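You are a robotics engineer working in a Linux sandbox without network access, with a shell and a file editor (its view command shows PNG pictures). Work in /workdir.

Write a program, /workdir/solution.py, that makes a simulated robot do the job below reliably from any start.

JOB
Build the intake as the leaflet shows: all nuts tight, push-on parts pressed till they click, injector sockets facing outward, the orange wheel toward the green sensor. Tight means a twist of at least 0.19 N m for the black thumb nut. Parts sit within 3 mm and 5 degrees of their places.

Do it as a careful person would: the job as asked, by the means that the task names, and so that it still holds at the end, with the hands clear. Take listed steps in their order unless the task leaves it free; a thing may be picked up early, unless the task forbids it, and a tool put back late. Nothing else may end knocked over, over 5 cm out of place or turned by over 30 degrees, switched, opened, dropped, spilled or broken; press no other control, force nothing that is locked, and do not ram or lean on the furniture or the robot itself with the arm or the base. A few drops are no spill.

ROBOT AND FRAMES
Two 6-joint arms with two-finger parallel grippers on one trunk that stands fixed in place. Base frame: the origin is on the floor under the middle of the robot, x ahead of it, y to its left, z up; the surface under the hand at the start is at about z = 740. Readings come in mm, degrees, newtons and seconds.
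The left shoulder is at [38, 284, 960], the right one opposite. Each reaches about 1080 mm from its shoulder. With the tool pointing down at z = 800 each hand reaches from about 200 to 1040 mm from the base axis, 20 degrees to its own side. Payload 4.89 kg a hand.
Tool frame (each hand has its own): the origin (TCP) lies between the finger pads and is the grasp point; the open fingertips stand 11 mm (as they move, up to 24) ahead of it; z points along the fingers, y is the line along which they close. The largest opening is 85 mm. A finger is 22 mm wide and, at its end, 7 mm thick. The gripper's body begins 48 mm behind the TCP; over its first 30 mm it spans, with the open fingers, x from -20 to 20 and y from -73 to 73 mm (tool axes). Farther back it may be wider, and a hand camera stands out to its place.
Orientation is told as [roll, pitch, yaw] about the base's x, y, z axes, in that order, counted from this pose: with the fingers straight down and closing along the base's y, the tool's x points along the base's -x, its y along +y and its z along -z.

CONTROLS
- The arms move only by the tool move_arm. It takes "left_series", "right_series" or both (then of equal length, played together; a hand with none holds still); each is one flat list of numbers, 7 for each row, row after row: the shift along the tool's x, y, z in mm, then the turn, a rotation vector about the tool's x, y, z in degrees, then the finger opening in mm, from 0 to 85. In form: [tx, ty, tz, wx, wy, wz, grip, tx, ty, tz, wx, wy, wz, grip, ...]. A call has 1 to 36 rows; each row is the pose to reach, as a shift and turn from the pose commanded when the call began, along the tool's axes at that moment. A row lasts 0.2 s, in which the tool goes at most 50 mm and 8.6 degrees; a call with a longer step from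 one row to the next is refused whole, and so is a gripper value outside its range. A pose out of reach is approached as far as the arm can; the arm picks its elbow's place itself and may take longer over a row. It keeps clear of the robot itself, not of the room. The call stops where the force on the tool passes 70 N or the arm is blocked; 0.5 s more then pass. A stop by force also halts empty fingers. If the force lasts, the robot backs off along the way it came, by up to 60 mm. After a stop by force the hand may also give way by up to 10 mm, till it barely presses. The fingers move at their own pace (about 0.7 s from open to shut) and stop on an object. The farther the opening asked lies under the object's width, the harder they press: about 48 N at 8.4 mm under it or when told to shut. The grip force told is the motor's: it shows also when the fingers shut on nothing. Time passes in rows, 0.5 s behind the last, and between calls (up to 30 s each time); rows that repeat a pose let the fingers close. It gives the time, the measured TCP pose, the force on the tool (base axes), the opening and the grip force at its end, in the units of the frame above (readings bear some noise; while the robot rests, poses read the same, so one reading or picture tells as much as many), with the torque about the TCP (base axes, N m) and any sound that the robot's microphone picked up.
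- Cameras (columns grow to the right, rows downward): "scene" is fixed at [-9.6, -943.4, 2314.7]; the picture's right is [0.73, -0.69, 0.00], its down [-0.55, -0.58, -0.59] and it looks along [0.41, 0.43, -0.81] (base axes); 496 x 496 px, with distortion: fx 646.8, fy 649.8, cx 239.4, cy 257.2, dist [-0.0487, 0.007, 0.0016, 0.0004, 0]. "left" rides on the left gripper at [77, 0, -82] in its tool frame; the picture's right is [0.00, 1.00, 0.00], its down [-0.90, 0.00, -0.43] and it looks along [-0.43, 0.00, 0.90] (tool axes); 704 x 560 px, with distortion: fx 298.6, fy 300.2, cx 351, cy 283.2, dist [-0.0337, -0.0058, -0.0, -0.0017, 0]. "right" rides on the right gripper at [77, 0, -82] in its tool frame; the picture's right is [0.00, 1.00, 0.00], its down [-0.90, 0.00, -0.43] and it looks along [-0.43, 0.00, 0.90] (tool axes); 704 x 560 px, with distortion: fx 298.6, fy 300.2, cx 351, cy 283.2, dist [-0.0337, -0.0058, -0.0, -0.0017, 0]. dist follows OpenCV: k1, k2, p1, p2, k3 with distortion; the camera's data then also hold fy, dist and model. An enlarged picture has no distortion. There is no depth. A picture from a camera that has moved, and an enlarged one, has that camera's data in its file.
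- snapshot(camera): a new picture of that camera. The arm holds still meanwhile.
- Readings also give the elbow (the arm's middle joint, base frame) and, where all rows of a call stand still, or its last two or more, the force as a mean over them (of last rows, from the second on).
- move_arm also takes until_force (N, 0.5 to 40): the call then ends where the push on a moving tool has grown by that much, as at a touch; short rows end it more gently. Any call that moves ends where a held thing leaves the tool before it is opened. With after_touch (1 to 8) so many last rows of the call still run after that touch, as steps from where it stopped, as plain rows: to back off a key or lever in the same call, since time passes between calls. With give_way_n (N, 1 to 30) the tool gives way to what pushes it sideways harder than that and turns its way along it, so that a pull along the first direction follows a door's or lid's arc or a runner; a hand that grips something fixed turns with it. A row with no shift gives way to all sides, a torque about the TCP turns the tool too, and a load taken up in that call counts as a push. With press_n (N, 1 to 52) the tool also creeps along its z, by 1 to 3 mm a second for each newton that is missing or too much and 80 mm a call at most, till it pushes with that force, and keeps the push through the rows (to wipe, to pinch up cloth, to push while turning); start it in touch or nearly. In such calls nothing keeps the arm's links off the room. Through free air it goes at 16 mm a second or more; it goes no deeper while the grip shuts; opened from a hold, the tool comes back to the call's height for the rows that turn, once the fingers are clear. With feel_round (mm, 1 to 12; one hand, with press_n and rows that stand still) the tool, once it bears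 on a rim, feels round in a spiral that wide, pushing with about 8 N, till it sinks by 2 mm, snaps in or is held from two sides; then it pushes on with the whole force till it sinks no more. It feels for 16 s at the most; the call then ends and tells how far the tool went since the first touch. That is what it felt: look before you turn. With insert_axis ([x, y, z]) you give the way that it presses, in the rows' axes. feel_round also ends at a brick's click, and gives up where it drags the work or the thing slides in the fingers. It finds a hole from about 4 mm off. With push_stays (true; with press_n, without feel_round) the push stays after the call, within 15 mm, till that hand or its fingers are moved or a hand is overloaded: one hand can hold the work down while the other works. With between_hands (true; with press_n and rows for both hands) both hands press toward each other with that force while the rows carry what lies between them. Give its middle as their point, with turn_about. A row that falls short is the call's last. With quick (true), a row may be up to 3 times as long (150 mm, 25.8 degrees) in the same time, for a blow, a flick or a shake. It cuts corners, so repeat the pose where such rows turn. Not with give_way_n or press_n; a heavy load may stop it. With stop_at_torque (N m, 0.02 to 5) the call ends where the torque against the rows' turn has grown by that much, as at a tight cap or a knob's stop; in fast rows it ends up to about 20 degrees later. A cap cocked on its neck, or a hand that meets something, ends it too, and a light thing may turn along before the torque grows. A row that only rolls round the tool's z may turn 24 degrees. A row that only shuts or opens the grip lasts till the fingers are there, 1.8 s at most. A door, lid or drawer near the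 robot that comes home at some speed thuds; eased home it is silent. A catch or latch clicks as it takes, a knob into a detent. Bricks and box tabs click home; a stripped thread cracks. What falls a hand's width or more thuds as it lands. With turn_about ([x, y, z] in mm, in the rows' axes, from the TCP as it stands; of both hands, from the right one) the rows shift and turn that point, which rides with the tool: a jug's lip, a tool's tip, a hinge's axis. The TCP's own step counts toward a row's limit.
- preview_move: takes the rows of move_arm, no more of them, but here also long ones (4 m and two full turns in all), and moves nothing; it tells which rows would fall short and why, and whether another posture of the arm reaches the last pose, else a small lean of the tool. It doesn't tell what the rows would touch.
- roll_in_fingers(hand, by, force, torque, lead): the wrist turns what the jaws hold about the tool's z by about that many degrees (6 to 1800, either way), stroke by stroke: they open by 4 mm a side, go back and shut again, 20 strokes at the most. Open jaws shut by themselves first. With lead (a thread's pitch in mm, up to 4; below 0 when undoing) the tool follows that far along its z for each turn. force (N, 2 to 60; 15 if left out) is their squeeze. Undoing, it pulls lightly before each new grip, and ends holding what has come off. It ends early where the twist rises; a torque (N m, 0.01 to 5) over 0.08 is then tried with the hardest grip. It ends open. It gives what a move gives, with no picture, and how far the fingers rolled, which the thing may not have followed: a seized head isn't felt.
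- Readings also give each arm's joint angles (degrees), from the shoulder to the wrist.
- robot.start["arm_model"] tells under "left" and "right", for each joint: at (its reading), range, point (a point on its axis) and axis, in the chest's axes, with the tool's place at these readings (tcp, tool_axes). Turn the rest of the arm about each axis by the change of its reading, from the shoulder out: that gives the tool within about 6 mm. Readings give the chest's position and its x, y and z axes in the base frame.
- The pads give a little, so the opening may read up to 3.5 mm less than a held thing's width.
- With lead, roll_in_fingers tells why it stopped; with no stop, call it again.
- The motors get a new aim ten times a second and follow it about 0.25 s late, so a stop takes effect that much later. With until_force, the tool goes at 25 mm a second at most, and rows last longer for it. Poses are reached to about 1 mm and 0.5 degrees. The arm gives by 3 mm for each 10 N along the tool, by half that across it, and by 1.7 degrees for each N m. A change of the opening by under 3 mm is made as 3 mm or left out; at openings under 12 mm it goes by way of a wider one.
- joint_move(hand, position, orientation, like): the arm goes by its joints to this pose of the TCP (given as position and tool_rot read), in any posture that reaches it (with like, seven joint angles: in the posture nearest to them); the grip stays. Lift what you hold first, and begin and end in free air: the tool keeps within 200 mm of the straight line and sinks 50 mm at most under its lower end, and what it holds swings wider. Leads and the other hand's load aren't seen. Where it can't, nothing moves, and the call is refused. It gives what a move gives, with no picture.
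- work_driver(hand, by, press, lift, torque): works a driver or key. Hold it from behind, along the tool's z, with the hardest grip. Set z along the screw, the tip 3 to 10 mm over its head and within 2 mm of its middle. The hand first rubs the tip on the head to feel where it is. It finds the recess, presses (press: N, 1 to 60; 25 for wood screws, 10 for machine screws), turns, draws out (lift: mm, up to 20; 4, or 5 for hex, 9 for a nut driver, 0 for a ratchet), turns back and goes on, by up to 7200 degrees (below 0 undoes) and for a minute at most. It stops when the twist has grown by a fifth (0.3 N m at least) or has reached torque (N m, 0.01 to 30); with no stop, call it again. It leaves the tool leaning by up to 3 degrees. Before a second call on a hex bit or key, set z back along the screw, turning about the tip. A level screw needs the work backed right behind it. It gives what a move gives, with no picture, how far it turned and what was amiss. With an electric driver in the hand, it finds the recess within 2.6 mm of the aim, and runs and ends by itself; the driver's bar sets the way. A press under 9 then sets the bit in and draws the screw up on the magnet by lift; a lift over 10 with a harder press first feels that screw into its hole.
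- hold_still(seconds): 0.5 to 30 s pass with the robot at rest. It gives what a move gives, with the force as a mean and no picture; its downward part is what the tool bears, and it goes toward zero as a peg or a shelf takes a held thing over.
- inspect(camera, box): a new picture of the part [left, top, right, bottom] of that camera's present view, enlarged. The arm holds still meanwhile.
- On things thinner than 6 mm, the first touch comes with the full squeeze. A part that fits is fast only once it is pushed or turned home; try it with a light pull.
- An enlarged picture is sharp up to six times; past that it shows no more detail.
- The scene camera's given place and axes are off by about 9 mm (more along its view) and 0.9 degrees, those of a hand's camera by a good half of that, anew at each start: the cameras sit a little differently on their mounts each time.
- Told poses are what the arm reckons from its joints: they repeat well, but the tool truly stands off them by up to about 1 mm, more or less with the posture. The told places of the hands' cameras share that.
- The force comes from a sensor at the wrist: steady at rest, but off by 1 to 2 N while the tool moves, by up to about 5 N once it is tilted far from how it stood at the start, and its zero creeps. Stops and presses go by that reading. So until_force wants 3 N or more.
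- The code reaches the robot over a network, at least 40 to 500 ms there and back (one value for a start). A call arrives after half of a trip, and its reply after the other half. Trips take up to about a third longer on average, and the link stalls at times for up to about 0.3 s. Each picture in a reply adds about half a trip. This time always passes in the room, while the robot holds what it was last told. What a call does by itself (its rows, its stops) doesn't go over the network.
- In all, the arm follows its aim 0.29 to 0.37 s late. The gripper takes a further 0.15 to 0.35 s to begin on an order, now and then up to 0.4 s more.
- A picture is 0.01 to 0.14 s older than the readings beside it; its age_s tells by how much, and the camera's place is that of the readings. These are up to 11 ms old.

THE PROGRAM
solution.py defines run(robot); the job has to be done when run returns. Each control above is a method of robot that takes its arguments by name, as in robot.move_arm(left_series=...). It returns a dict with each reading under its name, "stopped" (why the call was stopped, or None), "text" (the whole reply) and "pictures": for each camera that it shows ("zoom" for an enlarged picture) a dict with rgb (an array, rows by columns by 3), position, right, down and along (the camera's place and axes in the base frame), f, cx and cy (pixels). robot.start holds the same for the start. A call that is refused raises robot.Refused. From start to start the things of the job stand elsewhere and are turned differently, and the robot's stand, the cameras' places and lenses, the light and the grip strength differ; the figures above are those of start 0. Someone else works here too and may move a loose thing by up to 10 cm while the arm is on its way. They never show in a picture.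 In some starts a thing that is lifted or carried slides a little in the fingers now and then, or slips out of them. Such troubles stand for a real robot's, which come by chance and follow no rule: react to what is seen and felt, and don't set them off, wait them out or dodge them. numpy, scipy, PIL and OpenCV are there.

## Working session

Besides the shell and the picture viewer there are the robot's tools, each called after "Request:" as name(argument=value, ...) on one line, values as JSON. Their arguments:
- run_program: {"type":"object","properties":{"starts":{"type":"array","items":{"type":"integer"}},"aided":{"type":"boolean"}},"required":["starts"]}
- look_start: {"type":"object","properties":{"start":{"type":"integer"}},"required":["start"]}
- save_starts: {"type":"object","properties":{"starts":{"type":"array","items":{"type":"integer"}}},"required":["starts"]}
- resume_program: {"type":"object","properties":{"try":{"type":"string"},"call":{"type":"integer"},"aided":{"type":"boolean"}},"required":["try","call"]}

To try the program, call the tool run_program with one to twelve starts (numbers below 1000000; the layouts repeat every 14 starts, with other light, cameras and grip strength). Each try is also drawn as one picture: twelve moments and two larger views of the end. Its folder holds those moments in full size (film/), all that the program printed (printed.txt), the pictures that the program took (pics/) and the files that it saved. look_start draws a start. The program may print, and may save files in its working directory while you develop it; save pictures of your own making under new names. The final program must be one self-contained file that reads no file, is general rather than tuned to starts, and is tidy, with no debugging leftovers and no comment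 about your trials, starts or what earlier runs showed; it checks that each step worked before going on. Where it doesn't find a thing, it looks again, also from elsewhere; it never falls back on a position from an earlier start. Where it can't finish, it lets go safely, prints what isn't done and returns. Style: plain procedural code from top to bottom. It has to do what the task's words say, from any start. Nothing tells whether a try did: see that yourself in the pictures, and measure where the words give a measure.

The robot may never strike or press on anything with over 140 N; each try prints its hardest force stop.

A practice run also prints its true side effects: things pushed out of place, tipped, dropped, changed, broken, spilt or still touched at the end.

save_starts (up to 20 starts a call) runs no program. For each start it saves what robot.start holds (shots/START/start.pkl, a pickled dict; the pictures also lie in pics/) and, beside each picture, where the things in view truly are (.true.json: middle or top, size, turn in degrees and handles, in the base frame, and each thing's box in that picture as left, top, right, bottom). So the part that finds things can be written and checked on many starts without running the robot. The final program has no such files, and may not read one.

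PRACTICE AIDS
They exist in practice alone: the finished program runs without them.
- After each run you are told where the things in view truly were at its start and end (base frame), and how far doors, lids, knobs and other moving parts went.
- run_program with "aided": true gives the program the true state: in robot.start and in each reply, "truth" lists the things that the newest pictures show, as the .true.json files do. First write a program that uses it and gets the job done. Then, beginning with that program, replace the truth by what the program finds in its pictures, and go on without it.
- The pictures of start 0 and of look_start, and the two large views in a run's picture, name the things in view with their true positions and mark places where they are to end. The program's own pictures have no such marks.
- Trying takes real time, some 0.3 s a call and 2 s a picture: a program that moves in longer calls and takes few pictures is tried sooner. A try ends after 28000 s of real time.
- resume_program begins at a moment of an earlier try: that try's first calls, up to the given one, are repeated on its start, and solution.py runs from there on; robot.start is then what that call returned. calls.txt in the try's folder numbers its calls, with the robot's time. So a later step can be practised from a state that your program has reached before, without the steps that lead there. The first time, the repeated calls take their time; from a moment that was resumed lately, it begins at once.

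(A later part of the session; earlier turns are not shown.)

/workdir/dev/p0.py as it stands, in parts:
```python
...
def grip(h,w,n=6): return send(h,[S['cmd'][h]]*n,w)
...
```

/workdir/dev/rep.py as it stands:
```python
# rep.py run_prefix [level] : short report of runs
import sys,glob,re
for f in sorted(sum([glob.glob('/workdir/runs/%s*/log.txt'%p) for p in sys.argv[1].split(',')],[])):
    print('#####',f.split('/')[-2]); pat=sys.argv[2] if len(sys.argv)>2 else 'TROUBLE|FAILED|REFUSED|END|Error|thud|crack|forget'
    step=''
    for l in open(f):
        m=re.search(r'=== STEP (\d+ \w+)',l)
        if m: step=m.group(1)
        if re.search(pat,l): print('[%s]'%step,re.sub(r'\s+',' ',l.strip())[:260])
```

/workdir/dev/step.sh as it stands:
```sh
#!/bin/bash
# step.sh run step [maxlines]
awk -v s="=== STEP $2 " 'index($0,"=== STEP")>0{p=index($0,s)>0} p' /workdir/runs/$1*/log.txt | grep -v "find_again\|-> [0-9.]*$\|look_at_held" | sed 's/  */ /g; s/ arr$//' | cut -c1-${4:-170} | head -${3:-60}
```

Request:
run_program(starts=[15,16,21,22,24,25,26,27,28,37])

```text
start 15: the program ran to its end; ended at 2904 s after 969 calls; force stops 0; side effects: in filter is still touched; picture: runs/017_start15/film.png
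truly, at the start (base frame, mm): red fuel rail middle [807.0, 74.0, 754.0], turned 7.0 degrees; carbon plenum cover middle [579.0, -253.0, 769.0], turned -93.0 degrees; short silver trumpet middle [639.0, -639.0, 758.0], turned -1.0 degrees; long blue trumpet middle [904.0, -343.0, 767.0], turned 126.0 degrees; long blue trumpet middle [1025.0, -577.0, 767.0], turned -97.0 degrees; short silver trumpet middle [770.0, -412.0, 758.0], turned -144.0 degrees; fuel injector middle [832.0, 239.0, 748.0], turned -79.0 degrees; fuel injector middle [893.0, -106.0, 748.0], turned 108.0 degrees; fuel injector middle [665.0, -65.0, 750.0], turned -164.0 degrees; fuel injector middle [1007.0, 222.0, 748.0], turned 37.0 degrees; black thumb nut middle [770.0, 263.0, 747.0], turned -112.0 degrees; black thumb nut middle [686.0, 362.0, 747.0], turned -89.0 degrees; black thumb nut middle [628.0, 168.0, 747.0], turned 79.0 degrees; black thumb nut middle [611.0, 80.0, 747.0], turned 31.0 degrees; grey pressure sensor middle [858.0, -567.0, 750.0], turned 47.0 degrees; green temperature sensor middle [534.0, -601.0, 749.0], turned 146.0 degrees
truly, at the end (base frame, mm): red fuel rail middle [716.0, -177.0, 813.0], turned -90.0 degrees; carbon plenum cover middle [808.0, -171.0, 831.0], turned -90.0 degrees; fuel injector middle [725.0, -74.0, 782.0], turned -90.0 degrees; fuel injector middle [725.0, -202.0, 782.0], turned -90.0 degrees; fuel injector middle [725.0, -266.0, 782.0], turned -89.0 degrees; fuel injector middle [725.0, -138.0, 782.0], turned -90.0 degrees; black thumb nut middle [792.0, -338.0, 813.0], turned -52.0 degrees; black thumb nut middle [792.0, -2.0, 813.0], turned -18.0 degrees; black thumb nut middle [702.0, -234.0, 834.0], turned 133.0 degrees; black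 thumb nut middle [702.0, -106.0, 834.0], turned 88.0 degrees; grey pressure sensor middle [808.0, -89.0, 860.0], turned 90.0 degrees; green temperature sensor middle [808.0, -253.0, 860.0], turned -31.0 degrees; white restrictor middle [808.0, -171.0, 881.0], turned -160.0 degrees; throttle body middle [808.0, -175.0, 920.0], turned -90.0 degrees; red air filter middle [809.0, -170.0, 1004.0], turned 98.0 degrees; leaflet middle [1079.0, -187.0, 873.0], turned -89.0 degrees
Trouble: the fingers missed the injector
Trouble: the nut does not sit right
Trouble: the nut is not where it seemed to be
Trouble: no nut is to be seen
Trouble: the nut is gone
Trouble: no nut is to be seen
Trouble: no nut is to be seen
Trouble: the nut is gone
Trouble: no nut is to be seen
FAILED ('nut', 'base', (-16, -168, 66))

start 16: the program ran to its end; ended at 2781 s after 1123 calls; force stops 0; side effects: none; picture: runs/017_start16/film.png
truly, at the start (base frame, mm): red fuel rail middle [830.0, 109.0, 754.0], turned -177.0 degrees; carbon plenum cover middle [717.0, -137.0, 769.0], turned -98.0 degrees; short silver trumpet middle [950.0, -711.0, 758.0], turned -126.0 degrees; long blue trumpet middle [890.0, -381.0, 767.0], turned 132.0 degrees; long blue trumpet middle [762.0, -397.0, 767.0], turned -117.0 degrees; short silver trumpet middle [923.0, -605.0, 758.0], turned 108.0 degrees; fuel injector middle [653.0, 142.0, 748.0], turned -95.0 degrees; fuel injector middle [936.0, 250.0, 748.0], turned -84.0 degrees; fuel injector middle [798.0, 339.0, 748.0], turned 22.0 degrees; fuel injector middle [1010.0, -23.0, 748.0], turned 70.0 degrees; black thumb nut middle [830.0, 262.0, 747.0], turned -84.0 degrees; black thumb nut middle [677.0, 216.0, 747.0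], turned 42.0 degrees; black thumb nut middle [614.0, -101.0, 747.0], turned 147.0 degrees; black thumb nut middle [731.0, 207.0, 747.0], turned -161.0 degrees; grey pressure sensor middle [893.0, -484.0, 750.0], turned 30.0 degrees; green temperature sensor middle [852.0, -549.0, 749.0], turned 35.0 degrees
truly, at the end (base frame, mm): red fuel rail middle [816.0, -178.0, 813.0], turned -90.0 degrees; carbon plenum cover middle [908.0, -170.0, 831.0], turned -90.0 degrees; fuel injector middle [825.0, -74.0, 782.0], turned -90.0 degrees; fuel injector middle [825.0, -202.0, 782.0], turned -91.0 degrees; fuel injector middle [825.0, -138.0, 782.0], turned -89.0 degrees; fuel injector middle [1010.0, -23.0, 748.0], turned 70.0 degrees; black thumb nut middle [892.0, -338.0, 813.0], turned -40.0 degrees; black thumb nut middle [802.0, -234.0, 834.0], turned 88.0 degrees; black thumb nut middle [802.0, -106.0, 834.0], turned -124.0 degrees; black thumb nut middle [892.0, -2.0, 818.0], turned 89.0 degrees; grey pressure sensor middle [908.0, -88.0, 860.0], turned 90.0 degrees; green temperature sensor middle [907.0, -252.0, 860.0], turned -123.0 degrees; white restrictor middle [908.0, -170.0, 881.0], turned -12.0 degrees; throttle body middle [908.0, -175.0, 920.0], turned -90.0 degrees; red air filter middle [908.0, -170.0, 956.0], turned 128.0 degrees
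Trouble: the injector cannot be taken from where it lies
Trouble: the injector cannot be taken from where it lies
Trouble: the injector cannot be taken from where it lies
Trouble: the injector cannot be taken from where it lies
Trouble: the injector cannot be taken from where it lies
Trouble: the injector cannot be taken from where it lies
Trouble: the injector cannot be taken from where it lies
Trouble: the injector cannot be taken from where it lies
FAILED ('injector', 'base', (-78, -96, 16))
Trouble: the right arm did not get through: None
Trouble: the nut is gone
Trouble: the fingers missed the nut
Trouble: the nut does not go in
Trouble: the nut does not go in
Trouble: the nut does not go in
Trouble: the nut does not go in
Trouble: the nut does not go in
FAILED ('nut', 'base', (-16, 168, 66))
Trouble: the green sensor slipped out
Trouble: the green sensor slipped out
Trouble: the green sensor slipped out
The intake is built.

start 21: the program ran to its end; ended at 2816 s after 983 calls; force stops 0; side effects: none; picture: runs/017_start21/film.png
truly, at the start (base frame, mm): red fuel rail middle [691.0, 416.0, 754.0], turned -31.0 degrees; carbon plenum cover middle [603.0, -36.0, 769.0], turned 91.0 degrees; short silver trumpet middle [603.0, -525.0, 758.0], turned -98.0 degrees; long blue trumpet middle [682.0, -485.0, 767.0], turned 63.0 degrees; long blue trumpet middle [795.0, -578.0, 767.0], turned 139.0 degrees; short silver trumpet middle [712.0, -310.0, 758.0], turned -6.0 degrees; fuel injector middle [877.0, 59.0, 748.0], turned 173.0 degrees; fuel injector middle [927.0, 132.0, 748.0], turned 61.0 degrees; fuel injector middle [525.0, 317.0, 748.0], turned 35.0 degrees; fuel injector middle [848.0, 132.0, 748.0], turned -96.0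 degrees; black thumb nut middle [730.0, 204.0, 747.0], turned 23.0 degrees; black thumb nut middle [646.0, 199.0, 747.0], turned 86.0 degrees; black thumb nut middle [959.0, 193.0, 747.0], turned 175.0 degrees; black thumb nut middle [591.0, 287.0, 747.0], turned 170.0 degrees; grey pressure sensor middle [853.0, -390.0, 750.0], turned 16.0 degrees; green temperature sensor middle [539.0, -296.0, 749.0], turned -76.0 degrees
truly, at the end (base frame, mm): red fuel rail middle [716.0, -78.0, 813.0], turned -90.0 degrees; carbon plenum cover middle [808.0, -69.0, 831.0], turned -90.0 degrees; fuel injector middle [725.0, -166.0, 782.0], turned -91.0 degrees; fuel injector middle [725.0, 26.0, 782.0], turned -90.0 degrees; fuel injector middle [725.0, -102.0, 782.0], turned -90.0 degrees; fuel injector middle [725.0, -38.0, 782.0], turned -91.0 degrees; black thumb nut middle [702.0, -134.0, 834.0], turned 87.0 degrees; black thumb nut middle [792.0, -238.0, 813.0], turned 142.0 degrees; black thumb nut middle [792.0, 98.0, 813.0], turned -101.0 degrees; black thumb nut middle [702.0, -6.0, 834.0], turned -131.0 degrees; grey pressure sensor middle [808.0, 13.0, 860.0], turned 89.0 degrees; green temperature sensor middle [808.0, -151.0, 860.0], turned 136.0 degrees; white restrictor middle [808.0, -70.0, 881.0], turned -162.0 degrees; throttle body middle [808.0, -74.0, 920.0], turned -91.0 degrees; red air filter middle [808.0, -70.0, 955.0], turned 71.0 degrees
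Trouble: the fingers missed the injector
Trouble: the silver trumpet slipped out
Trouble: the green sensor slipped out
Trouble: the throttle does not sit right
Trouble: the throttle is not where it seemed to be
Trouble: the throttle is not where it seemed to be
Trouble: no throttle is to be seen
Trouble: the throttle is gone
Trouble: the throttle is not where it seemed to be
Trouble: no throttle is to be seen
Trouble: no throttle is to be seen
FAILED ('throttle', 'cover', (0, 0, 100.3))
The intake is built.

start 22: the program ran to its end; ended at 1768 s after 666 calls; force stops 0; side effects: none; picture: runs/017_start22/film.png
truly, at the start (base frame, mm): red fuel rail middle [645.0, 131.0, 754.0], turned 180.0 degrees; carbon plenum cover middle [572.0, -117.0, 769.0], turned -81.0 degrees; short silver trumpet middle [666.0, -564.0, 758.0], turned 20.0 degrees; long blue trumpet middle [905.0, -494.0, 767.0], turned -113.0 degrees; long blue trumpet middle [863.0, -261.0, 767.0], turned -84.0 degrees; short silver trumpet middle [491.0, -354.0, 758.0], turned -103.0 degrees; fuel injector middle [680.0, 400.0, 748.0], turned 128.0 degrees; fuel injector middle [842.0, 249.0, 748.0], turned 10.0 degrees; fuel injector middle [502.0, 228.0, 748.0], turned 85.0 degrees; fuel injector middle [848.0, 95.0, 748.0], turned -39.0 degrees; black thumb nut middle [730.0, 328.0, 747.0], turned -90.0 degrees; black thumb nut middle [585.0, 358.0, 747.0], turned 142.0 degrees; black thumb nut middle [841.0, 188.0, 747.0], turned -113.0 degrees; black thumb nut middle [574.0, 198.0, 747.0], turned 80.0 degrees; grey pressure sensor middle [921.0, -343.0, 750.0], turned -74.0 degrees; green temperature sensor middle [602.0, -497.0, 749.0], turned -112.0 degrees
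truly, at the end (base frame, mm): red fuel rail middle [667.0, -128.0, 813.0], turned -90.0 degrees; carbon plenum cover middle [757.0, -120.0, 831.0], turned -90.0 degrees; fuel injector middle [675.0, -88.0, 782.0], turned -90.0 degrees; fuel injector middle [675.0, -152.0, 782.0], turned -90.0 degrees; fuel injector middle [675.0, -24.0, 782.0], turned -91.0 degrees; fuel injector middle [675.0, -216.0, 782.0], turned -90.0 degrees; black thumb nut middle [742.0, 48.0, 813.0], turned -17.0 degrees; black thumb nut middle [652.0, -56.0, 834.0], turned -161.0 degrees; black thumb nut middle [742.0, -288.0, 813.0], turned -57.0 degrees; black thumb nut middle [652.0, -184.0, 834.0], turned 166.0 degrees; grey pressure sensor middle [757.0, -38.0, 860.0], turned -90.0 degrees; green temperature sensor middle [757.0, -202.0, 860.0], turned 167.0 degrees; white restrictor middle [757.0, -120.0, 881.0], turned -29.0 degrees; throttle body middle [757.0, -124.0, 920.0], turned -90.0 degrees; red air filter middle [757.0, -120.0, 955.0], turned 8.0 degrees
Trouble: the grey sensor slipped out
Trouble: the green sensor slipped out
The intake is built.

start 24: the program ran to its end; ended at 1844 s after 716 calls; force stops 0; side effects: none; picture: runs/017_start24/film.png
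truly, at the start (base frame, mm): red fuel rail middle [700.0, 248.0, 754.0], turned 178.0 degrees; carbon plenum cover middle [669.0, -57.0, 769.0], turned -91.0 degrees; short silver trumpet middle [950.0, -24.0, 758.0], turned 126.0 degrees; long blue trumpet middle [1007.0, -300.0, 767.0], turned 52.0 degrees; long blue trumpet middle [757.0, -334.0, 767.0], turned 157.0 degrees; short silver trumpet middle [961.0, -170.0, 758.0], turned -92.0 degrees; fuel injector middle [906.0, 226.0, 748.0], turned 122.0 degrees; fuel injector middle [669.0, 175.0, 748.0], turned 20.0 degrees; fuel injector middle [986.0, 296.0, 748.0], turned 95.0 degrees; fuel injector middle [650.0, 319.0, 748.0], turned -51.0 degrees; black thumb nut middle [785.0, 427.0, 747.0], turned 133.0 degrees; black thumb nut middle [636.0, 400.0, 747.0], turned -81.0 degrees; black thumb nut middle [898.0, 374.0, 747.0], turned 24.0 degrees; black thumb nut middle [709.0, 443.0, 747.0], turned -179.0 degrees; grey pressure sensor middle [801.0, -407.0, 750.0], turned -72.0 degrees; green temperature sensor middle [929.0, -288.0, 749.0], turned 166.0 degrees
truly, at the end (base frame, mm): red fuel rail middle [766.0, -28.0, 813.0], turned -90.0 degrees; carbon plenum cover middle [857.0, -20.0, 831.0], turned -90.0 degrees; fuel injector middle [775.0, -52.0, 782.0], turned -91.0 degrees; fuel injector middle [775.0, 76.0, 782.0], turned -91.0 degrees; fuel injector middle [775.0, -116.0, 782.0], turned -90.0 degrees; fuel injector middle [775.0, 12.0, 782.0], turned -90.0 degrees; black thumb nut middle [844.0, 370.0, 747.0], turned 48.0 degrees; black thumb nut middle [752.0, 44.0, 834.0], turned -10.0 degrees; black thumb nut middle [842.0, 148.0, 813.0], turned -113.0 degrees; black thumb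 nut middle [752.0, -84.0, 834.0], turned -152.0 degrees; grey pressure sensor middle [857.0, 62.0, 860.0], turned 90.0 degrees; green temperature sensor middle [857.0, -102.0, 860.0], turned -43.0 degrees; white restrictor middle [858.0, -20.0, 881.0], turned -1.0 degrees; throttle body middle [858.0, -24.0, 920.0], turned -89.0 degrees; red air filter middle [858.0, -20.0, 955.0], turned 22.0 degrees
Trouble: the rail slipped out
Trouble: the nut slipped out
Trouble: the nut slipped out
Trouble: the nut cannot be taken from where it lies
Trouble: the nut cannot be taken from where it lies
Trouble: the nut cannot be taken from where it lies
Trouble: the nut cannot be taken from where it lies
Trouble: the nut cannot be taken from where it lies
Trouble: the nut cannot be taken from where it lies
Trouble: the nut cannot be taken from where it lies
Trouble: the nut cannot be taken from where it lies
FAILED ('nut', 'base', (-16, -168, 66))
Trouble: the restrictor slipped out
The intake is built.

start 25: the program ran to its end; ended at 2317 s after 783 calls; force stops 0; side effects: none; picture: runs/017_start25/film.png
truly, at the start (base frame, mm): red fuel rail middle [605.0, 293.0, 754.0], turned -178.0 degrees; carbon plenum cover middle [429.0, 44.0, 769.0], turned -87.0 degrees; short silver trumpet middle [744.0, -63.0, 758.0], turned 179.0 degrees; long blue trumpet middle [485.0, -375.0, 767.0], turned 173.0 degrees; long blue trumpet middle [730.0, -248.0, 767.0], turned 106.0 degrees; short silver trumpet middle [786.0, -360.0, 758.0], turned 114.0 degrees; fuel injector middle [402.0, 316.0, 748.0], turned 71.0 degrees; fuel injector middle [583.0, 464.0, 748.0], turned 124.0 degrees; fuel injector middle [725.0, 142.0, 748.0], turned 178.0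 degrees; fuel injector middle [689.0, 479.0, 748.0], turned 51.0 degrees; black thumb nut middle [525.0, 209.0, 747.0], turned 162.0 degrees; black thumb nut middle [391.0, 393.0, 747.0], turned 15.0 degrees; black thumb nut middle [860.0, 269.0, 747.0], turned 166.0 degrees; black thumb nut middle [500.0, 431.0, 747.0], turned 159.0 degrees; grey pressure sensor middle [517.0, 21.0, 750.0], turned -86.0 degrees; green temperature sensor middle [520.0, -89.0, 749.0], turned -33.0 degrees
truly, at the end (base frame, mm): red fuel rail middle [554.0, 298.0, 748.0], turned 176.0 degrees; carbon plenum cover middle [658.0, 29.0, 831.0], turned -90.0 degrees; fuel injector middle [575.0, 126.0, 782.0], turned -91.0 degrees; fuel injector middle [575.0, -66.0, 782.0], turned -89.0 degrees; fuel injector middle [575.0, -2.0, 782.0], turned -90.0 degrees; fuel injector middle [575.0, 62.0, 782.0], turned -90.0 degrees; black thumb nut middle [642.0, -138.0, 813.0], turned -124.0 degrees; black thumb nut middle [552.0, 94.0, 834.0], turned 92.0 degrees; black thumb nut middle [642.0, 198.0, 813.0], turned -116.0 degrees; black thumb nut middle [552.0, -34.0, 834.0], turned -144.0 degrees; grey pressure sensor middle [658.0, 111.0, 860.0], turned -90.0 degrees; green temperature sensor middle [658.0, -53.0, 860.0], turned 160.0 degrees; white restrictor middle [658.0, 29.0, 881.0], turned 13.0 degrees; throttle body middle [658.0, 24.0, 920.0], turned -90.0 degrees; red air filter middle [658.0, 29.0, 955.0], turned -74.0 degrees; injector block middle [618.0, 375.0, 747.0], turned -90.0 degrees
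Trouble: the injector slipped out
Trouble: the fingers missed the rail
Trouble: the rail is not where it seemed to be
Trouble: the fingers missed the rail
Trouble: the fingers missed the rail
Trouble: the fingers missed the rail
Trouble: the fingers missed the rail
Trouble: the fingers missed the rail
Trouble: the fingers missed the rail
FAILED ('rail', 'base', (-78, 0, 60))
Trouble: the fingers missed the throttle
The intake is built.

start 26: the program ran to its end; ended at 1903 s after 596 calls; force stops 0; side effects: none; picture: runs/017_start26/film.png
truly, at the start (base frame, mm): red fuel rail middle [745.0, 148.0, 754.0], turned 5.0 degrees; carbon plenum cover middle [546.0, -70.0, 769.0], turned -90.0 degrees; short silver trumpet middle [872.0, -316.0, 758.0], turned -88.0 degrees; long blue trumpet middle [832.0, -109.0, 767.0], turned -161.0 degrees; long blue trumpet middle [719.0, -411.0, 767.0], turned 174.0 degrees; short silver trumpet middle [662.0, -487.0, 758.0], turned 120.0 degrees; fuel injector middle [463.0, 152.0, 748.0], turned 52.0 degrees; fuel injector middle [539.0, 176.0, 748.0], turned 167.0 degrees; fuel injector middle [666.0, 424.0, 748.0], turned -142.0 degrees; fuel injector middle [540.0, 295.0, 748.0], turned -138.0 degrees; black thumb nut middle [542.0, 238.0, 747.0], turned -51.0 degrees; black thumb nut middle [769.0, 359.0, 747.0], turned -57.0 degrees; black thumb nut middle [534.0, 389.0, 747.0], turned 157.0 degrees; grey pressure sensor middle [492.0, -315.0, 750.0], turned -23.0 degrees; green temperature sensor middle [803.0, -495.0, 749.0], turned 98.0 degrees; white restrictor middle [524.0, -464.0, 764.0], turned -105.0 degrees
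truly, at the end (base frame, mm): red fuel rail middle [666.0, -78.0, 813.0], turned -90.0 degrees; carbon plenum cover middle [757.0, -69.0, 831.0], turned -90.0 degrees; fuel injector middle [675.0, -38.0, 782.0], turned -90.0 degrees; fuel injector middle [675.0, -166.0, 782.0], turned -90.0 degrees; fuel injector middle [675.0, -102.0, 782.0], turned -90.0 degrees; fuel injector middle [675.0, 26.0, 782.0], turned -90.0 degrees; black thumb nut middle [652.0, -134.0, 834.0], turned 1.0 degrees; black thumb nut middle [742.0, 98.0, 813.0], turned -10.0 degrees; black thumb nut middle [742.0, -238.0, 813.0], turned 165.0 degrees; black thumb nut middle [652.0, -6.0, 834.0], turned -161.0 degrees; grey pressure sensor middle [757.0, 13.0, 860.0], turned 90.0 degrees; green temperature sensor middle [758.0, -151.0, 860.0], turned -1.0 degrees; white restrictor middle [757.0, -69.0, 881.0], turned -162.0 degrees; throttle body middle [757.0, -74.0, 920.0], turned -89.0 degrees; red air filter middle [757.0, -69.0, 955.0], turned 62.0 degrees
The intake is built.

start 27: the program ran to its end; ended at 1902 s after 686 calls; force stops 0; side effects: none; picture: runs/017_start27/film.png
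truly, at the start (base frame, mm): red fuel rail middle [731.0, -85.0, 754.0], turned 90.0 degrees; carbon plenum cover middle [627.0, -104.0, 769.0], turned -88.0 degrees; short silver trumpet middle [907.0, -344.0, 758.0], turned 4.0 degrees; long blue trumpet middle [950.0, -146.0, 767.0], turned 89.0 degrees; long blue trumpet middle [965.0, -432.0, 767.0], turned -146.0 degrees; short silver trumpet middle [702.0, -373.0, 758.0], turned -89.0 degrees; fuel injector middle [626.0, 199.0, 748.0], turned -87.0 degrees; fuel injector middle [724.0, 171.0, 748.0], turned -98.0 degrees; fuel injector middle [659.0, 259.0, 748.0], turned -126.0 degrees; fuel injector middle [955.0, 0.0, 748.0], turned -6.0 degrees; black thumb nut middle [924.0, 365.0, 747.0], turned 122.0 degrees; black thumb nut middle [705.0, 381.0, 747.0], turned 110.0 degrees; black thumb nut middle [697.0, 129.0, 747.0], turned 98.0 degrees; black thumb nut middle [652.0, 394.0, 747.0], turned 161.0 degrees; grey pressure sensor middle [938.0, -277.0, 750.0], turned -13.0 degrees; green temperature sensor middle [612.0, -452.0, 749.0], turned -89.0 degrees
truly, at the end (base frame, mm): red fuel rail middle [766.0, -78.0, 813.0], turned -90.0 degrees; carbon plenum cover middle [857.0, -71.0, 831.0], turned -90.0 degrees; fuel injector middle [775.0, 26.0, 782.0], turned -90.0 degrees; fuel injector middle [775.0, -102.0, 782.0], turned -91.0 degrees; fuel injector middle [775.0, -38.0, 782.0], turned -89.0 degrees; fuel injector middle [955.0, 0.0, 748.0], turned -6.0 degrees; black thumb nut middle [842.0, -238.0, 813.0], turned 161.0 degrees; black thumb nut middle [842.0, 98.0, 813.0], turned -172.0 degrees; black thumb nut middle [752.0, -134.0, 834.0], turned 170.0 degrees; black thumb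 nut middle [752.0, -6.0, 834.0], turned -142.0 degrees; grey pressure sensor middle [858.0, 11.0, 860.0], turned 90.0 degrees; green temperature sensor middle [857.0, -153.0, 860.0], turned -28.0 degrees; white restrictor middle [858.0, -71.0, 881.0], turned -164.0 degrees; throttle body middle [857.0, -75.0, 920.0], turned -92.0 degrees; red air filter middle [858.0, -71.0, 955.0], turned -57.0 degrees
Trouble: the injector cannot be taken from where it lies
Trouble: the injector cannot be taken from where it lies
Trouble: the injector cannot be taken from where it lies
Trouble: the injector cannot be taken from where it lies
Trouble: the injector cannot be taken from where it lies
Trouble: the injector cannot be taken from where it lies
Trouble: the injector cannot be taken from where it lies
Trouble: the injector cannot be taken from where it lies
FAILED ('injector', 'base', (-78, -96, 16))
The intake is built.

start 28: the program ran to its end; ended at 1927 s after 639 calls; force stops 0; side effects: none; picture: runs/017_start28/film.png
truly, at the start (base frame, mm): red fuel rail middle [731.0, 72.0, 754.0], turned 174.0 degrees; carbon plenum cover middle [572.0, -169.0, 769.0], turned -86.0 degrees; short silver trumpet middle [592.0, -531.0, 758.0], turned -136.0 degrees; long blue trumpet middle [890.0, -217.0, 767.0], turned 80.0 degrees; long blue trumpet middle [785.0, -599.0, 767.0], turned 171.0 degrees; short silver trumpet middle [729.0, -381.0, 758.0], turned 158.0 degrees; fuel injector middle [807.0, 349.0, 748.0], turned 69.0 degrees; fuel injector middle [626.0, 191.0, 748.0], turned -109.0 degrees; fuel injector middle [948.0, 189.0, 748.0], turned -108.0 degrees; fuel injector middle [665.0, -113.0, 750.0], turned 148.0 degrees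; black thumb nut middle [535.0, 140.0, 747.0], turned -81.0 degrees; black thumb nut middle [723.0, 295.0, 747.0], turned -29.0 degrees; black thumb nut middle [795.0, 252.0, 747.0], turned 17.0 degrees; black thumb nut middle [600.0, 318.0, 747.0], turned -80.0 degrees; grey pressure sensor middle [588.0, -404.0, 750.0], turned -29.0 degrees; green temperature sensor middle [736.0, -658.0, 749.0], turned 163.0 degrees
truly, at the end (base frame, mm): red fuel rail middle [716.0, -179.0, 813.0], turned -90.0 degrees; carbon plenum cover middle [807.0, -171.0, 831.0], turned -90.0 degrees; fuel injector middle [725.0, -138.0, 782.0], turned -89.0 degrees; fuel injector middle [725.0, -74.0, 782.0], turned -90.0 degrees; fuel injector middle [725.0, -266.0, 782.0], turned -90.0 degrees; fuel injector middle [725.0, -202.0, 782.0], turned -90.0 degrees; black thumb nut middle [702.0, -234.0, 834.0], turned -35.0 degrees; black thumb nut middle [792.0, -2.0, 813.0], turned 55.0 degrees; black thumb nut middle [792.0, -338.0, 813.0], turned 55.0 degrees; black thumb nut middle [702.0, -106.0, 834.0], turned 0.0 degrees; grey pressure sensor middle [807.0, -89.0, 860.0], turned 90.0 degrees; green temperature sensor middle [807.0, -253.0, 860.0], turned -45.0 degrees; white restrictor middle [807.0, -171.0, 881.0], turned -177.0 degrees; throttle body middle [807.0, -175.0, 920.0], turned -89.0 degrees; red air filter middle [807.0, -171.0, 955.0], turned -135.0 degrees
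The intake is built.

start 37: the program ran to its end; ended at 1905 s after 691 calls; force stops 0; side effects: none; picture: runs/017_start37/film.png
truly, at the start (base frame, mm): red fuel rail middle [1012.0, 448.0, 754.0], turned 61.0 degrees; carbon plenum cover middle [662.0, -3.0, 769.0], turned -92.0 degrees; short silver trumpet middle [870.0, -354.0, 758.0], turned 85.0 degrees; long blue trumpet middle [925.0, -171.0, 767.0], turned -55.0 degrees; long blue trumpet middle [806.0, -257.0, 767.0], turned 75.0 degrees; short silver trumpet middle [960.0, -386.0, 758.0], turned -4.0 degrees; fuel injector middle [575.0, 293.0, 748.0], turned 42.0 degrees; fuel injector middle [733.0, 503.0, 748.0], turned -159.0 degrees; fuel injector middle [791.0, 235.0, 750.0], turned 33.0 degrees; fuel injector middle [626.0, 528.0, 748.0], turned -23.0 degrees; black thumb nut middle [699.0, 413.0, 747.0], turned -97.0 degrees; black thumb nut middle [799.0, 294.0, 747.0], turned 96.0 degrees; black thumb nut middle [725.0, 272.0, 747.0], turned -167.0 degrees; black thumb nut middle [853.0, 446.0, 747.0], turned 111.0 degrees; grey pressure sensor middle [761.0, -503.0, 750.0], turned -100.0 degrees; green temperature sensor middle [583.0, -233.0, 749.0], turned 57.0 degrees
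truly, at the end (base frame, mm): red fuel rail middle [766.0, 22.0, 813.0], turned -90.0 degrees; carbon plenum cover middle [857.0, 31.0, 831.0], turned -90.0 degrees; fuel injector middle [775.0, -66.0, 782.0], turned -89.0 degrees; fuel injector middle [775.0, 62.0, 782.0], turned -91.0 degrees; fuel injector middle [775.0, -2.0, 782.0], turned -90.0 degrees; fuel injector middle [775.0, 126.0, 782.0], turned -90.0 degrees; black thumb nut middle [752.0, 94.0, 834.0], turned -34.0 degrees; black thumb nut middle [842.0, 198.0, 813.0], turned -179.0 degrees; black thumb nut middle [752.0, -34.0, 834.0], turned -116.0 degrees; black thumb nut middle [842.0, -138.0, 813.0], turned 138.0 degrees; grey pressure sensor middle [857.0, 113.0, 860.0], turned -90.0 degrees; green temperature sensor middle [857.0, -51.0, 860.0], turned 5.0 degrees; white restrictor middle [857.0, 31.0, 881.0], turned -137.0 degrees; throttle body middle [857.0, 26.0, 920.0], turned -90.0 degrees; red air filter middle [857.0, 31.0, 955.0], turned 134.0 degrees
Trouble: the fingers missed the injector
Trouble: the throttle slipped out
The intake is built.
```

```bash
cd /workdir
python dev/rep.py 017 'SLIP|END|thud' | cut -c1-250
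```

```text
##### 017_start15
[18 filter] 969 2903.9 END cpu 185 rss 245
##### 017_start16
[15 green] 954 2434.5 REPLY move_arm {'stopped': 'stopped in row 14 (left hand): the held thing left the tool; the commanded pose is now the measured one', 'heard': 'thud'}
[15 green] 954 2434.5 SLIP left at [706. -67.2 823.9] rel base [-202.2 103. 83.6] pick ('green sensor', [671.0, -224.0, 765.0], 2424.6) w 0.0 41.9 thud ['put_down']
[15 green] 969 2471.0 SLIP right at [756.8 -1.2 849.3] rel base [-151.4 169. 109. ] pick ('green sensor', [757.0, -1.0, 766.0], 2463.1) w 0.0 42.4 None ['put_down']
[15 green] 983 2509.7 SLIP left at [690.6 135.5 796.9] rel base [-217.6 305.7 56.6] pick ('green sensor', [724.0, -20.0, 765.0], 2498.7) w 0.0 47.4 None ['put_down']
[18 filter] 1123 2780.6 END cpu 368 rss 256
##### 017_start21
[10 silver] 395 1138.5 SLIP right at [ 750.6 -265.2 866.3] rel base [ -55.4 -194.8 126.1] pick ('silver trumpet', [711.0, -309.0, 785.0], 1130.0) w 26.5 1.7 None ['insert', 'line_up']
[15 green] 574 1790.1 SLIP right at [ 563.6 -222.4 810.3] rel base [-242.4 -152. 70.1] pick ('green sensor', [539.0, -299.0, 767.0], 1781.2) w 0.0 51.3 None ['put_down']
[18 filter] 983 2815.8 END cpu 317 rss 322
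##### 017_start22
[14 grey] 465 1443.5 SLIP right at [ 511.5 -250. 792. ] rel base [-248. -129.6 51.7] pick ('grey sensor', [511.0, -250.0, 767.0], 1437.9) w 0.0 35.6 None []
[15 green] 502 1500.5 SLIP right at [ 598.4 -510.8 838.9] rel base [-161.1 -390.4 98.6] pick ('green sensor', [598.0, -511.0, 765.0], 1493.1) w 0.0 46.7 None ['put_down']
[18 filter] 666 1768.0 END cpu 138 rss 237
##### 017_start24
[4 rail] 200 436.1 SLIP left at [708.1 233.2 800.3] rel base [-150. 253.6 60.2] pick ('rail', [708.0, 233.0, 775.0], 430.4) w 0.0 39.2 None []
[12 nut] 384 1054.8 SLIP left at [823.8 333. 820. ] rel base [-34.3 353.4 79.9] pick ('nut', [786.0, 427.0, 768.0], 1047.2) w 0.0 42.5 None ['insert', 'line_up']
[12 nut] 394 1073.3 SLIP left at [887.9 293.9 821.3] rel base [ 29.8 314.3 81.2] pick ('nut', [899.0, 374.0, 768.0], 1065.5) w 0.0 42.3 None ['insert', 'line_up']
[16 restrictor] 616 1667.2 SLIP right at [ 740.3 -246.1 795.8] rel base [-117.8 -225.7 55.7] pick ('restrictor', [740.0, -246.0, 771.0], 1661.3) w 35.2 0.0 None []
[18 filter] 716 1844.1 END cpu 183 rss 240
##### 017_start25
[1 injector] 137 358.9 SLIP left at [632.3 340. 820.9] rel base [-23. 309.8 80.8] pick ('injector', [571.0, 450.0, 768.0], 350.0) w 0.0 40.7 None ['hand_over']
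[18 filter] 783 2316.7 END cpu 205 rss 256
##### 017_start26
[18 filter] 596 1902.5 END cpu 128 rss 236
##### 017_start27
[18 filter] 686 1902.2 END cpu 143 rss 215
##### 017_start28
[18 filter] 639 1927.3 END cpu 149 rss 249
##### 017_start37
[17 throttle] 630 1805.4 SLIP right at [ 656.6 -211.1 792.8] rel base [-201.3 -241.2 52.8] pick ('throttle', [656.0, -211.0, 769.0], 1799.6) w 38.7 12.5 None []
[18 filter] 691 1904.5 END cpu 122 rss 219
```

```bash
cd /workdir && dev/step.sh 017_start15 13 200 200 | grep -v "^[0-9 .]* \. " | grep -B12 -A6 "does not sit" | head -40; echo; dev/step.sh 017_start21 17 200 200 | grep -B14 -A6 "does not sit" | head -40
```

```text
 441 1477.8 fit nut v [441] q0.85 [ 0. 0. -0.] [-0. 0. 0.]
 441 1477.8 fit nut v [441] q0.85 [ 0. 0. -0.] [-0.1 0. 0. ]
 442 1477.8 fit base v [442, 441] q0.43 [-0.3 -1.8 -1.5] [ 0.1 -0.2 0.1]
 442 1477.8 start_thread right [ 791.9 -339.3 832.1]l0
 447 1492.0 -> True
 447 1492.0 tighten right
 450 1560.3 REPLY roll_in_fingers {'fingers rolled': 890.0, 'strokes': 6}
 451 1623.9 REPLY roll_in_fingers {'fingers rolled': 900.0, 'strokes': 6}
 452 1649.2 REPLY roll_in_fingers {'stopped': 'the twist at the wrist rose to the torque asked for', 'fingers rolled': 103.0, 'strokes': 3}
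 453 1651.2 -> True
 453 1651.2 check_seated right nut[ 793. -338. 815.] [ 791.9 -339.3 804.3]l180
 454 1651.2 fit nut v [454] q0.80 [0.7 1.4 3. ] [-0.3 0.5 -0. ]
 454 1651.2 TROUBLE the nut does not sit right
 454 1651.2 === STEP 13 nut cpu 116
 454 1651.2 route_for nut[ 793. -338. 815.]
 454 1651.2 -> leg[right w23 (6, 4, 0) last=True cost3.9]
 455 1654.5 examine nut[ 793. -338. 815.] (right) [ 792.6 -337.9 835. ]l0
 458 1656.8 search nut [458] 1 -0.01@795,-345/0
 458 1656.8 search nut [457] 1 0.19@794,-345/0

 658 1953.5 grasp right throttle[ 780. -477. 758.] [ 780.1 -481.5 769. ]l0 48.60
 660 1957.9 grip 0 -> 49.0 force 62.0
 661 1959.6 insert right cover[806. -68. 831.] [ -0. 0. 100.3]l180 6
 661 1959.6 line_up right cover[806. -68. 831.] [ -0. 0. 100.3]l180 True
 664 1967.6 fit throttle v [664] q0.80 [-0.4 0.1 0.2] [ 0.2 0. -6.2]
 664 1967.6 fit throttle v [664] q0.81 [-0.5 0.1 0.3] [ 0.3 -0.1 -4.9]
 665 1967.6 fit cover v [665, 664] q0.43 [ 2.1 -0.3 0.6] [-0.1 -0.2 0.3]
 667 1970.2 fit throttle v [667] q0.80 [-0.1 -0. 0.1] [ 0.1 -0.1 0.1]
 667 1970.2 fit throttle v [667] q0.81 [-0.2 -0. 0.1] [ 0.2 -0.2 0.1]
 668 1970.2 fit cover v [668, 667] q0.46 [ 2.1 -0.5 0.5] [-0.1 -0.2 0.2]
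 668 1970.2 press right [809.5 -69. 932. ]l1 42
 681 1989.5 PRESS 14.5/-1 6.9/-0 6.4/4 1.8/-0 0.5/2 0.4/6 0.3/10 0.2/15 0.2/19 0.1/23 0.0/24 -0.9/26!snap -0.9/2 lat [-1.7 -0.5] [-2.9 -1.5]
 683 1993.6 check_seated right throttle[808. -74. 920.] [809.1 -68.8 902.7]l179
 684 1993.6 fit throttle v [684] q0.75 [-1.2 -0.3 -0.2] [ 0.3 -0.7 13. ]
 684 1993.6 TROUBLE the throttle does not sit right
 684 1993.6 === STEP 17 throttle cpu 142
 684 1993.6 route_for throttle[808. -74. 921.]
 684 1993.6 -> leg[right w49 (6, 4, 0) last=True cost4.4]
 685 1996.1 examine throttle[808. -74. 921.] (right) [807. -69.2 931.5]l0
 688 1998.6 search throttle [688] 1 -0.74@808,-74/0
 688 1998.6 search throttle [687] 5 0.42@880,11/90 0.34@875,5/91 0.30@886,-15/92 0.20@865,41/90 -0.74@808,-74/0
```

```bash
cd /workdir && dev/step.sh 017_start24 13 30 200 | head -24; echo; dev/step.sh 017_start25 4 60 200 | head -48
```

```text
 455 1340.1 === STEP 13 nut cpu 120
 455 1340.1 route_for nut[845. 371. 752.]
 455 1340.1 -> leg[left w23 (4, 2.5, 1) last=False cost11.0]
 456 1342.8 examine nut[845. 371. 752.] (left) [847. 354.4 766.6]l44
 459 1345.8 search nut [459] 10 1.46@844,368/0 1.32@844,369/180 1.19@845,370/90 1.15@845,370/89 1.13@842,369/90
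 462 1352.5 search nut [459, 462] 9 1.45@844,369/180 1.10@844,368/0 1.09@844,368/0 0.99@840,370/90 0.99@840,370/90
 462 1352.5 fit nut v [459, 462] q0.66 [-0. -0. 0.1] [ 0. 0. -0.5]
 462 1352.5 fit nut v [459, 462] q0.66 [ 0. -0. 0.] [-0. -0. 0.5]
 462 1352.5 route_for nut[844. 369. 748.]
 462 1352.5 === STEP 13 nut cpu 124
 462 1352.5 route_for nut[844. 369. 748.]
 462 1352.5 examine nut[844. 369. 748.] (left,right) None
 465 1358.5 search nut [465] 10 1.58@844,370/180 1.56@844,369/0 1.53@844,370/180 1.17@841,368/90 0.99@844,368/90
 468 1364.4 search nut [465, 468] 10 1.52@844,369/180 1.51@844,369/180 1.25@844,369/0 1.07@841,372/90 1.05@843,373/90
 468 1364.4 fit nut v [465, 468] q0.65 [-0. -0. 0.] [0. 0. 0.1]
 468 1364.4 fit nut v [465, 468] q0.65 [0. 0. 0.] [0. 0. 0.2]
 468 1364.4 route_for nut[844. 369. 748.]
 468 1364.4 === STEP 13 nut cpu 128
 468 1364.4 route_for nut[844. 369. 748.]
 468 1364.4 examine nut[844. 369. 748.] (left,right) None
 471 1372.0 search nut [471] 10 1.59@844,369/0 1.58@844,370/180 1.53@844,370/180 1.16@842,366/90 1.12@841,369/90
 474 1378.1 search nut [471, 474] 9 1.49@844,369/180 1.25@844,369/0 1.24@844,369/0 1.10@841,372/90 1.10@841,372/90
 474 1378.1 fit nut v [471, 474] q0.66 [ 0. -0. 0.] [0. 0. 0.8]
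 474 1378.1 fit nut v [471, 474] q0.66 [0. 0. 0.] [-0. 0. 0.4]

 268 646.7 === STEP 4 rail cpu 118
 268 646.7 route_for rail[602. 293. 754.]
 268 646.7 -> leg[left w19 (6, 4, 0) last=True cost3.8]
 269 649.9 examine rail[602. 293. 754.] (left) [611.1 279.5 774.8]l0
 273 658.7 search rail [273, 272] 3 1.54@604,294/0 1.54@604,294/0 0.97@610,285/92
 273 658.7 fit rail v [273, 272] q0.69 [-0. -0. -0.1] [-0. 0. 0.]
 273 658.7 fit rail v [273, 272] q0.69 [-0. -0. -0.1] [-0. 0. 0.]
 273 658.7 route_for rail[604. 294. 754.]
 273 658.7 -> leg[left w19 (6, 4, 0) last=True cost3.8]
 274 663.1 grasp left rail[604. 294. 754.] [613.2 279.6 775. ]l0 19
 278 669.8 TROUBLE the fingers missed the rail
 278 669.8 === STEP 4 rail cpu 120
 278 669.8 route_for rail[604. 294. 754.]
 278 669.8 -> leg[left w19 (6, 4, 0) last=True cost3.8]
 278 669.8 examine rail[604. 294. 754.] (left) [613.2 279.6 775. ]l0
 281 672.1 search rail [281, 280] 5 1.10@579,280/90 0.98@569,297/180 0.94@566,273/90 0.81@567,272/180 0.37@597,299/0
 284 677.5 search rail [280, 284, 283] 8 0.79@575,280/90 0.76@570,296/180 0.75@570,281/180 0.74@554,288/0 0.72@552,276/89
 284 677.5 search rail [283] 8 0.80@553,269/89 0.72@551,250/180 0.71@549,271/0 0.64@569,293/180 0.61@573,265/180
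 284 677.5 forget rail[579. 280. 766.]
 284 677.5 TROUBLE the rail is not where it seemed to be
 284 677.5 === STEP 4 rail cpu 124
 284 677.5 look_for rail
 286 686.9 search rail [286] 3 1.04@551,292/0 0.75@546,291/92 0.54@572,283/180
 286 686.9 route_for rail[551. 292. 754.]
 286 686.9 -> leg[left w19 (6, 4, 0) last=True cost3.7]
 286 686.9 examine rail[551. 292. 754.] (left) [559.1 277.7 774.8]l0
 289 691.1 search rail [289, 288] 6 1.18@554,298/0 1.16@552,293/0 0.93@562,281/90 0.76@544,274/89 0.74@568,299/180
 289 691.1 fit rail v [289, 288] q0.38 [0. 0. 0.] [ 0. -0. 0.]
 289 691.1 fit rail v [289, 288] q0.38 [-0. -0. 0.] [-0. -0. -0.]
 289 691.1 route_for rail[554. 298. 754.]
 289 691.1 -> leg[left w19 (6, 4, 0) last=True cost3.7]
 290 696.1 grasp left rail[554. 298. 754.] [561.3 282.8 774.8]l0 19
 292 700.7 grip 0 -> 26.2 force 52.9
 293 703.2 grip 31.0 -> 31.2 force 0.2
 294 704.8 TROUBLE the fingers missed the rail
 294 704.8 === STEP 4 rail cpu 126
 294 704.8 route_for rail[554. 298. 754.]
 294 704.8 -> leg[left w19 (6, 4, 0) last=True cost3.7]
 294 704.8 examine rail[554. 298. 754.] (left) [561.3 282.8 774.8]l0
 297 707.2 search rail [297, 296] 6 1.17@554,300/0 1.11@552,295/0 0.86@560,293/89 0.82@552,283/88 0.64@560,292/89
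 297 707.2 fit rail v [297, 296] q0.37 [ 0. -0. 0.] [ 0. -0. 0.]
 297 707.2 fit rail v [297, 296] q0.37 [ 0. -0. 0.] [ 0. -0. 0.]
 297 707.2 route_for rail[554. 299. 754.]
 297 707.2 -> leg[left w19 (6, 4, 0) last=True cost3.7]
 298 712.1 grasp left rail[554. 299. 754.] [561.5 284.8 774.8]l0 19
 300 717.0 grip 0 -> 26.2 force 53.1
 301 719.2 grip 31.0 -> 31.2 force 0.1
 302 720.8 TROUBLE the fingers missed the rail
```

```bash
cd /workdir && python dev/sv.py 017_start25 272 273 280r 289 && cp v/a.png v/b.png && python dev/sv.py 017_start21 664 667 684 688r && cp v/a.png v/c.png && python dev/sv.py 017_start24 459r 462r 465r 468r; grep -n "^ 27[4-8] " runs/017_start25/log.txt | cut -c1-250
```

```text
217: 274  663.1  grasp left rail[604. 294. 754.] [613.2 279.6 775. ]l0 19
218: 278  669.8   TROUBLE the fingers missed the rail
219: 278  669.8  === STEP 4 rail cpu 120
220: 278  669.8  route_for rail[604. 294. 754.] arr
221: 278  669.8   -> leg[left w19 (6, 4, 0) last=True cost3.8]
222: 278  669.8  examine rail[604. 294. 754.] (left) [613.2 279.6 775. ]l0
```

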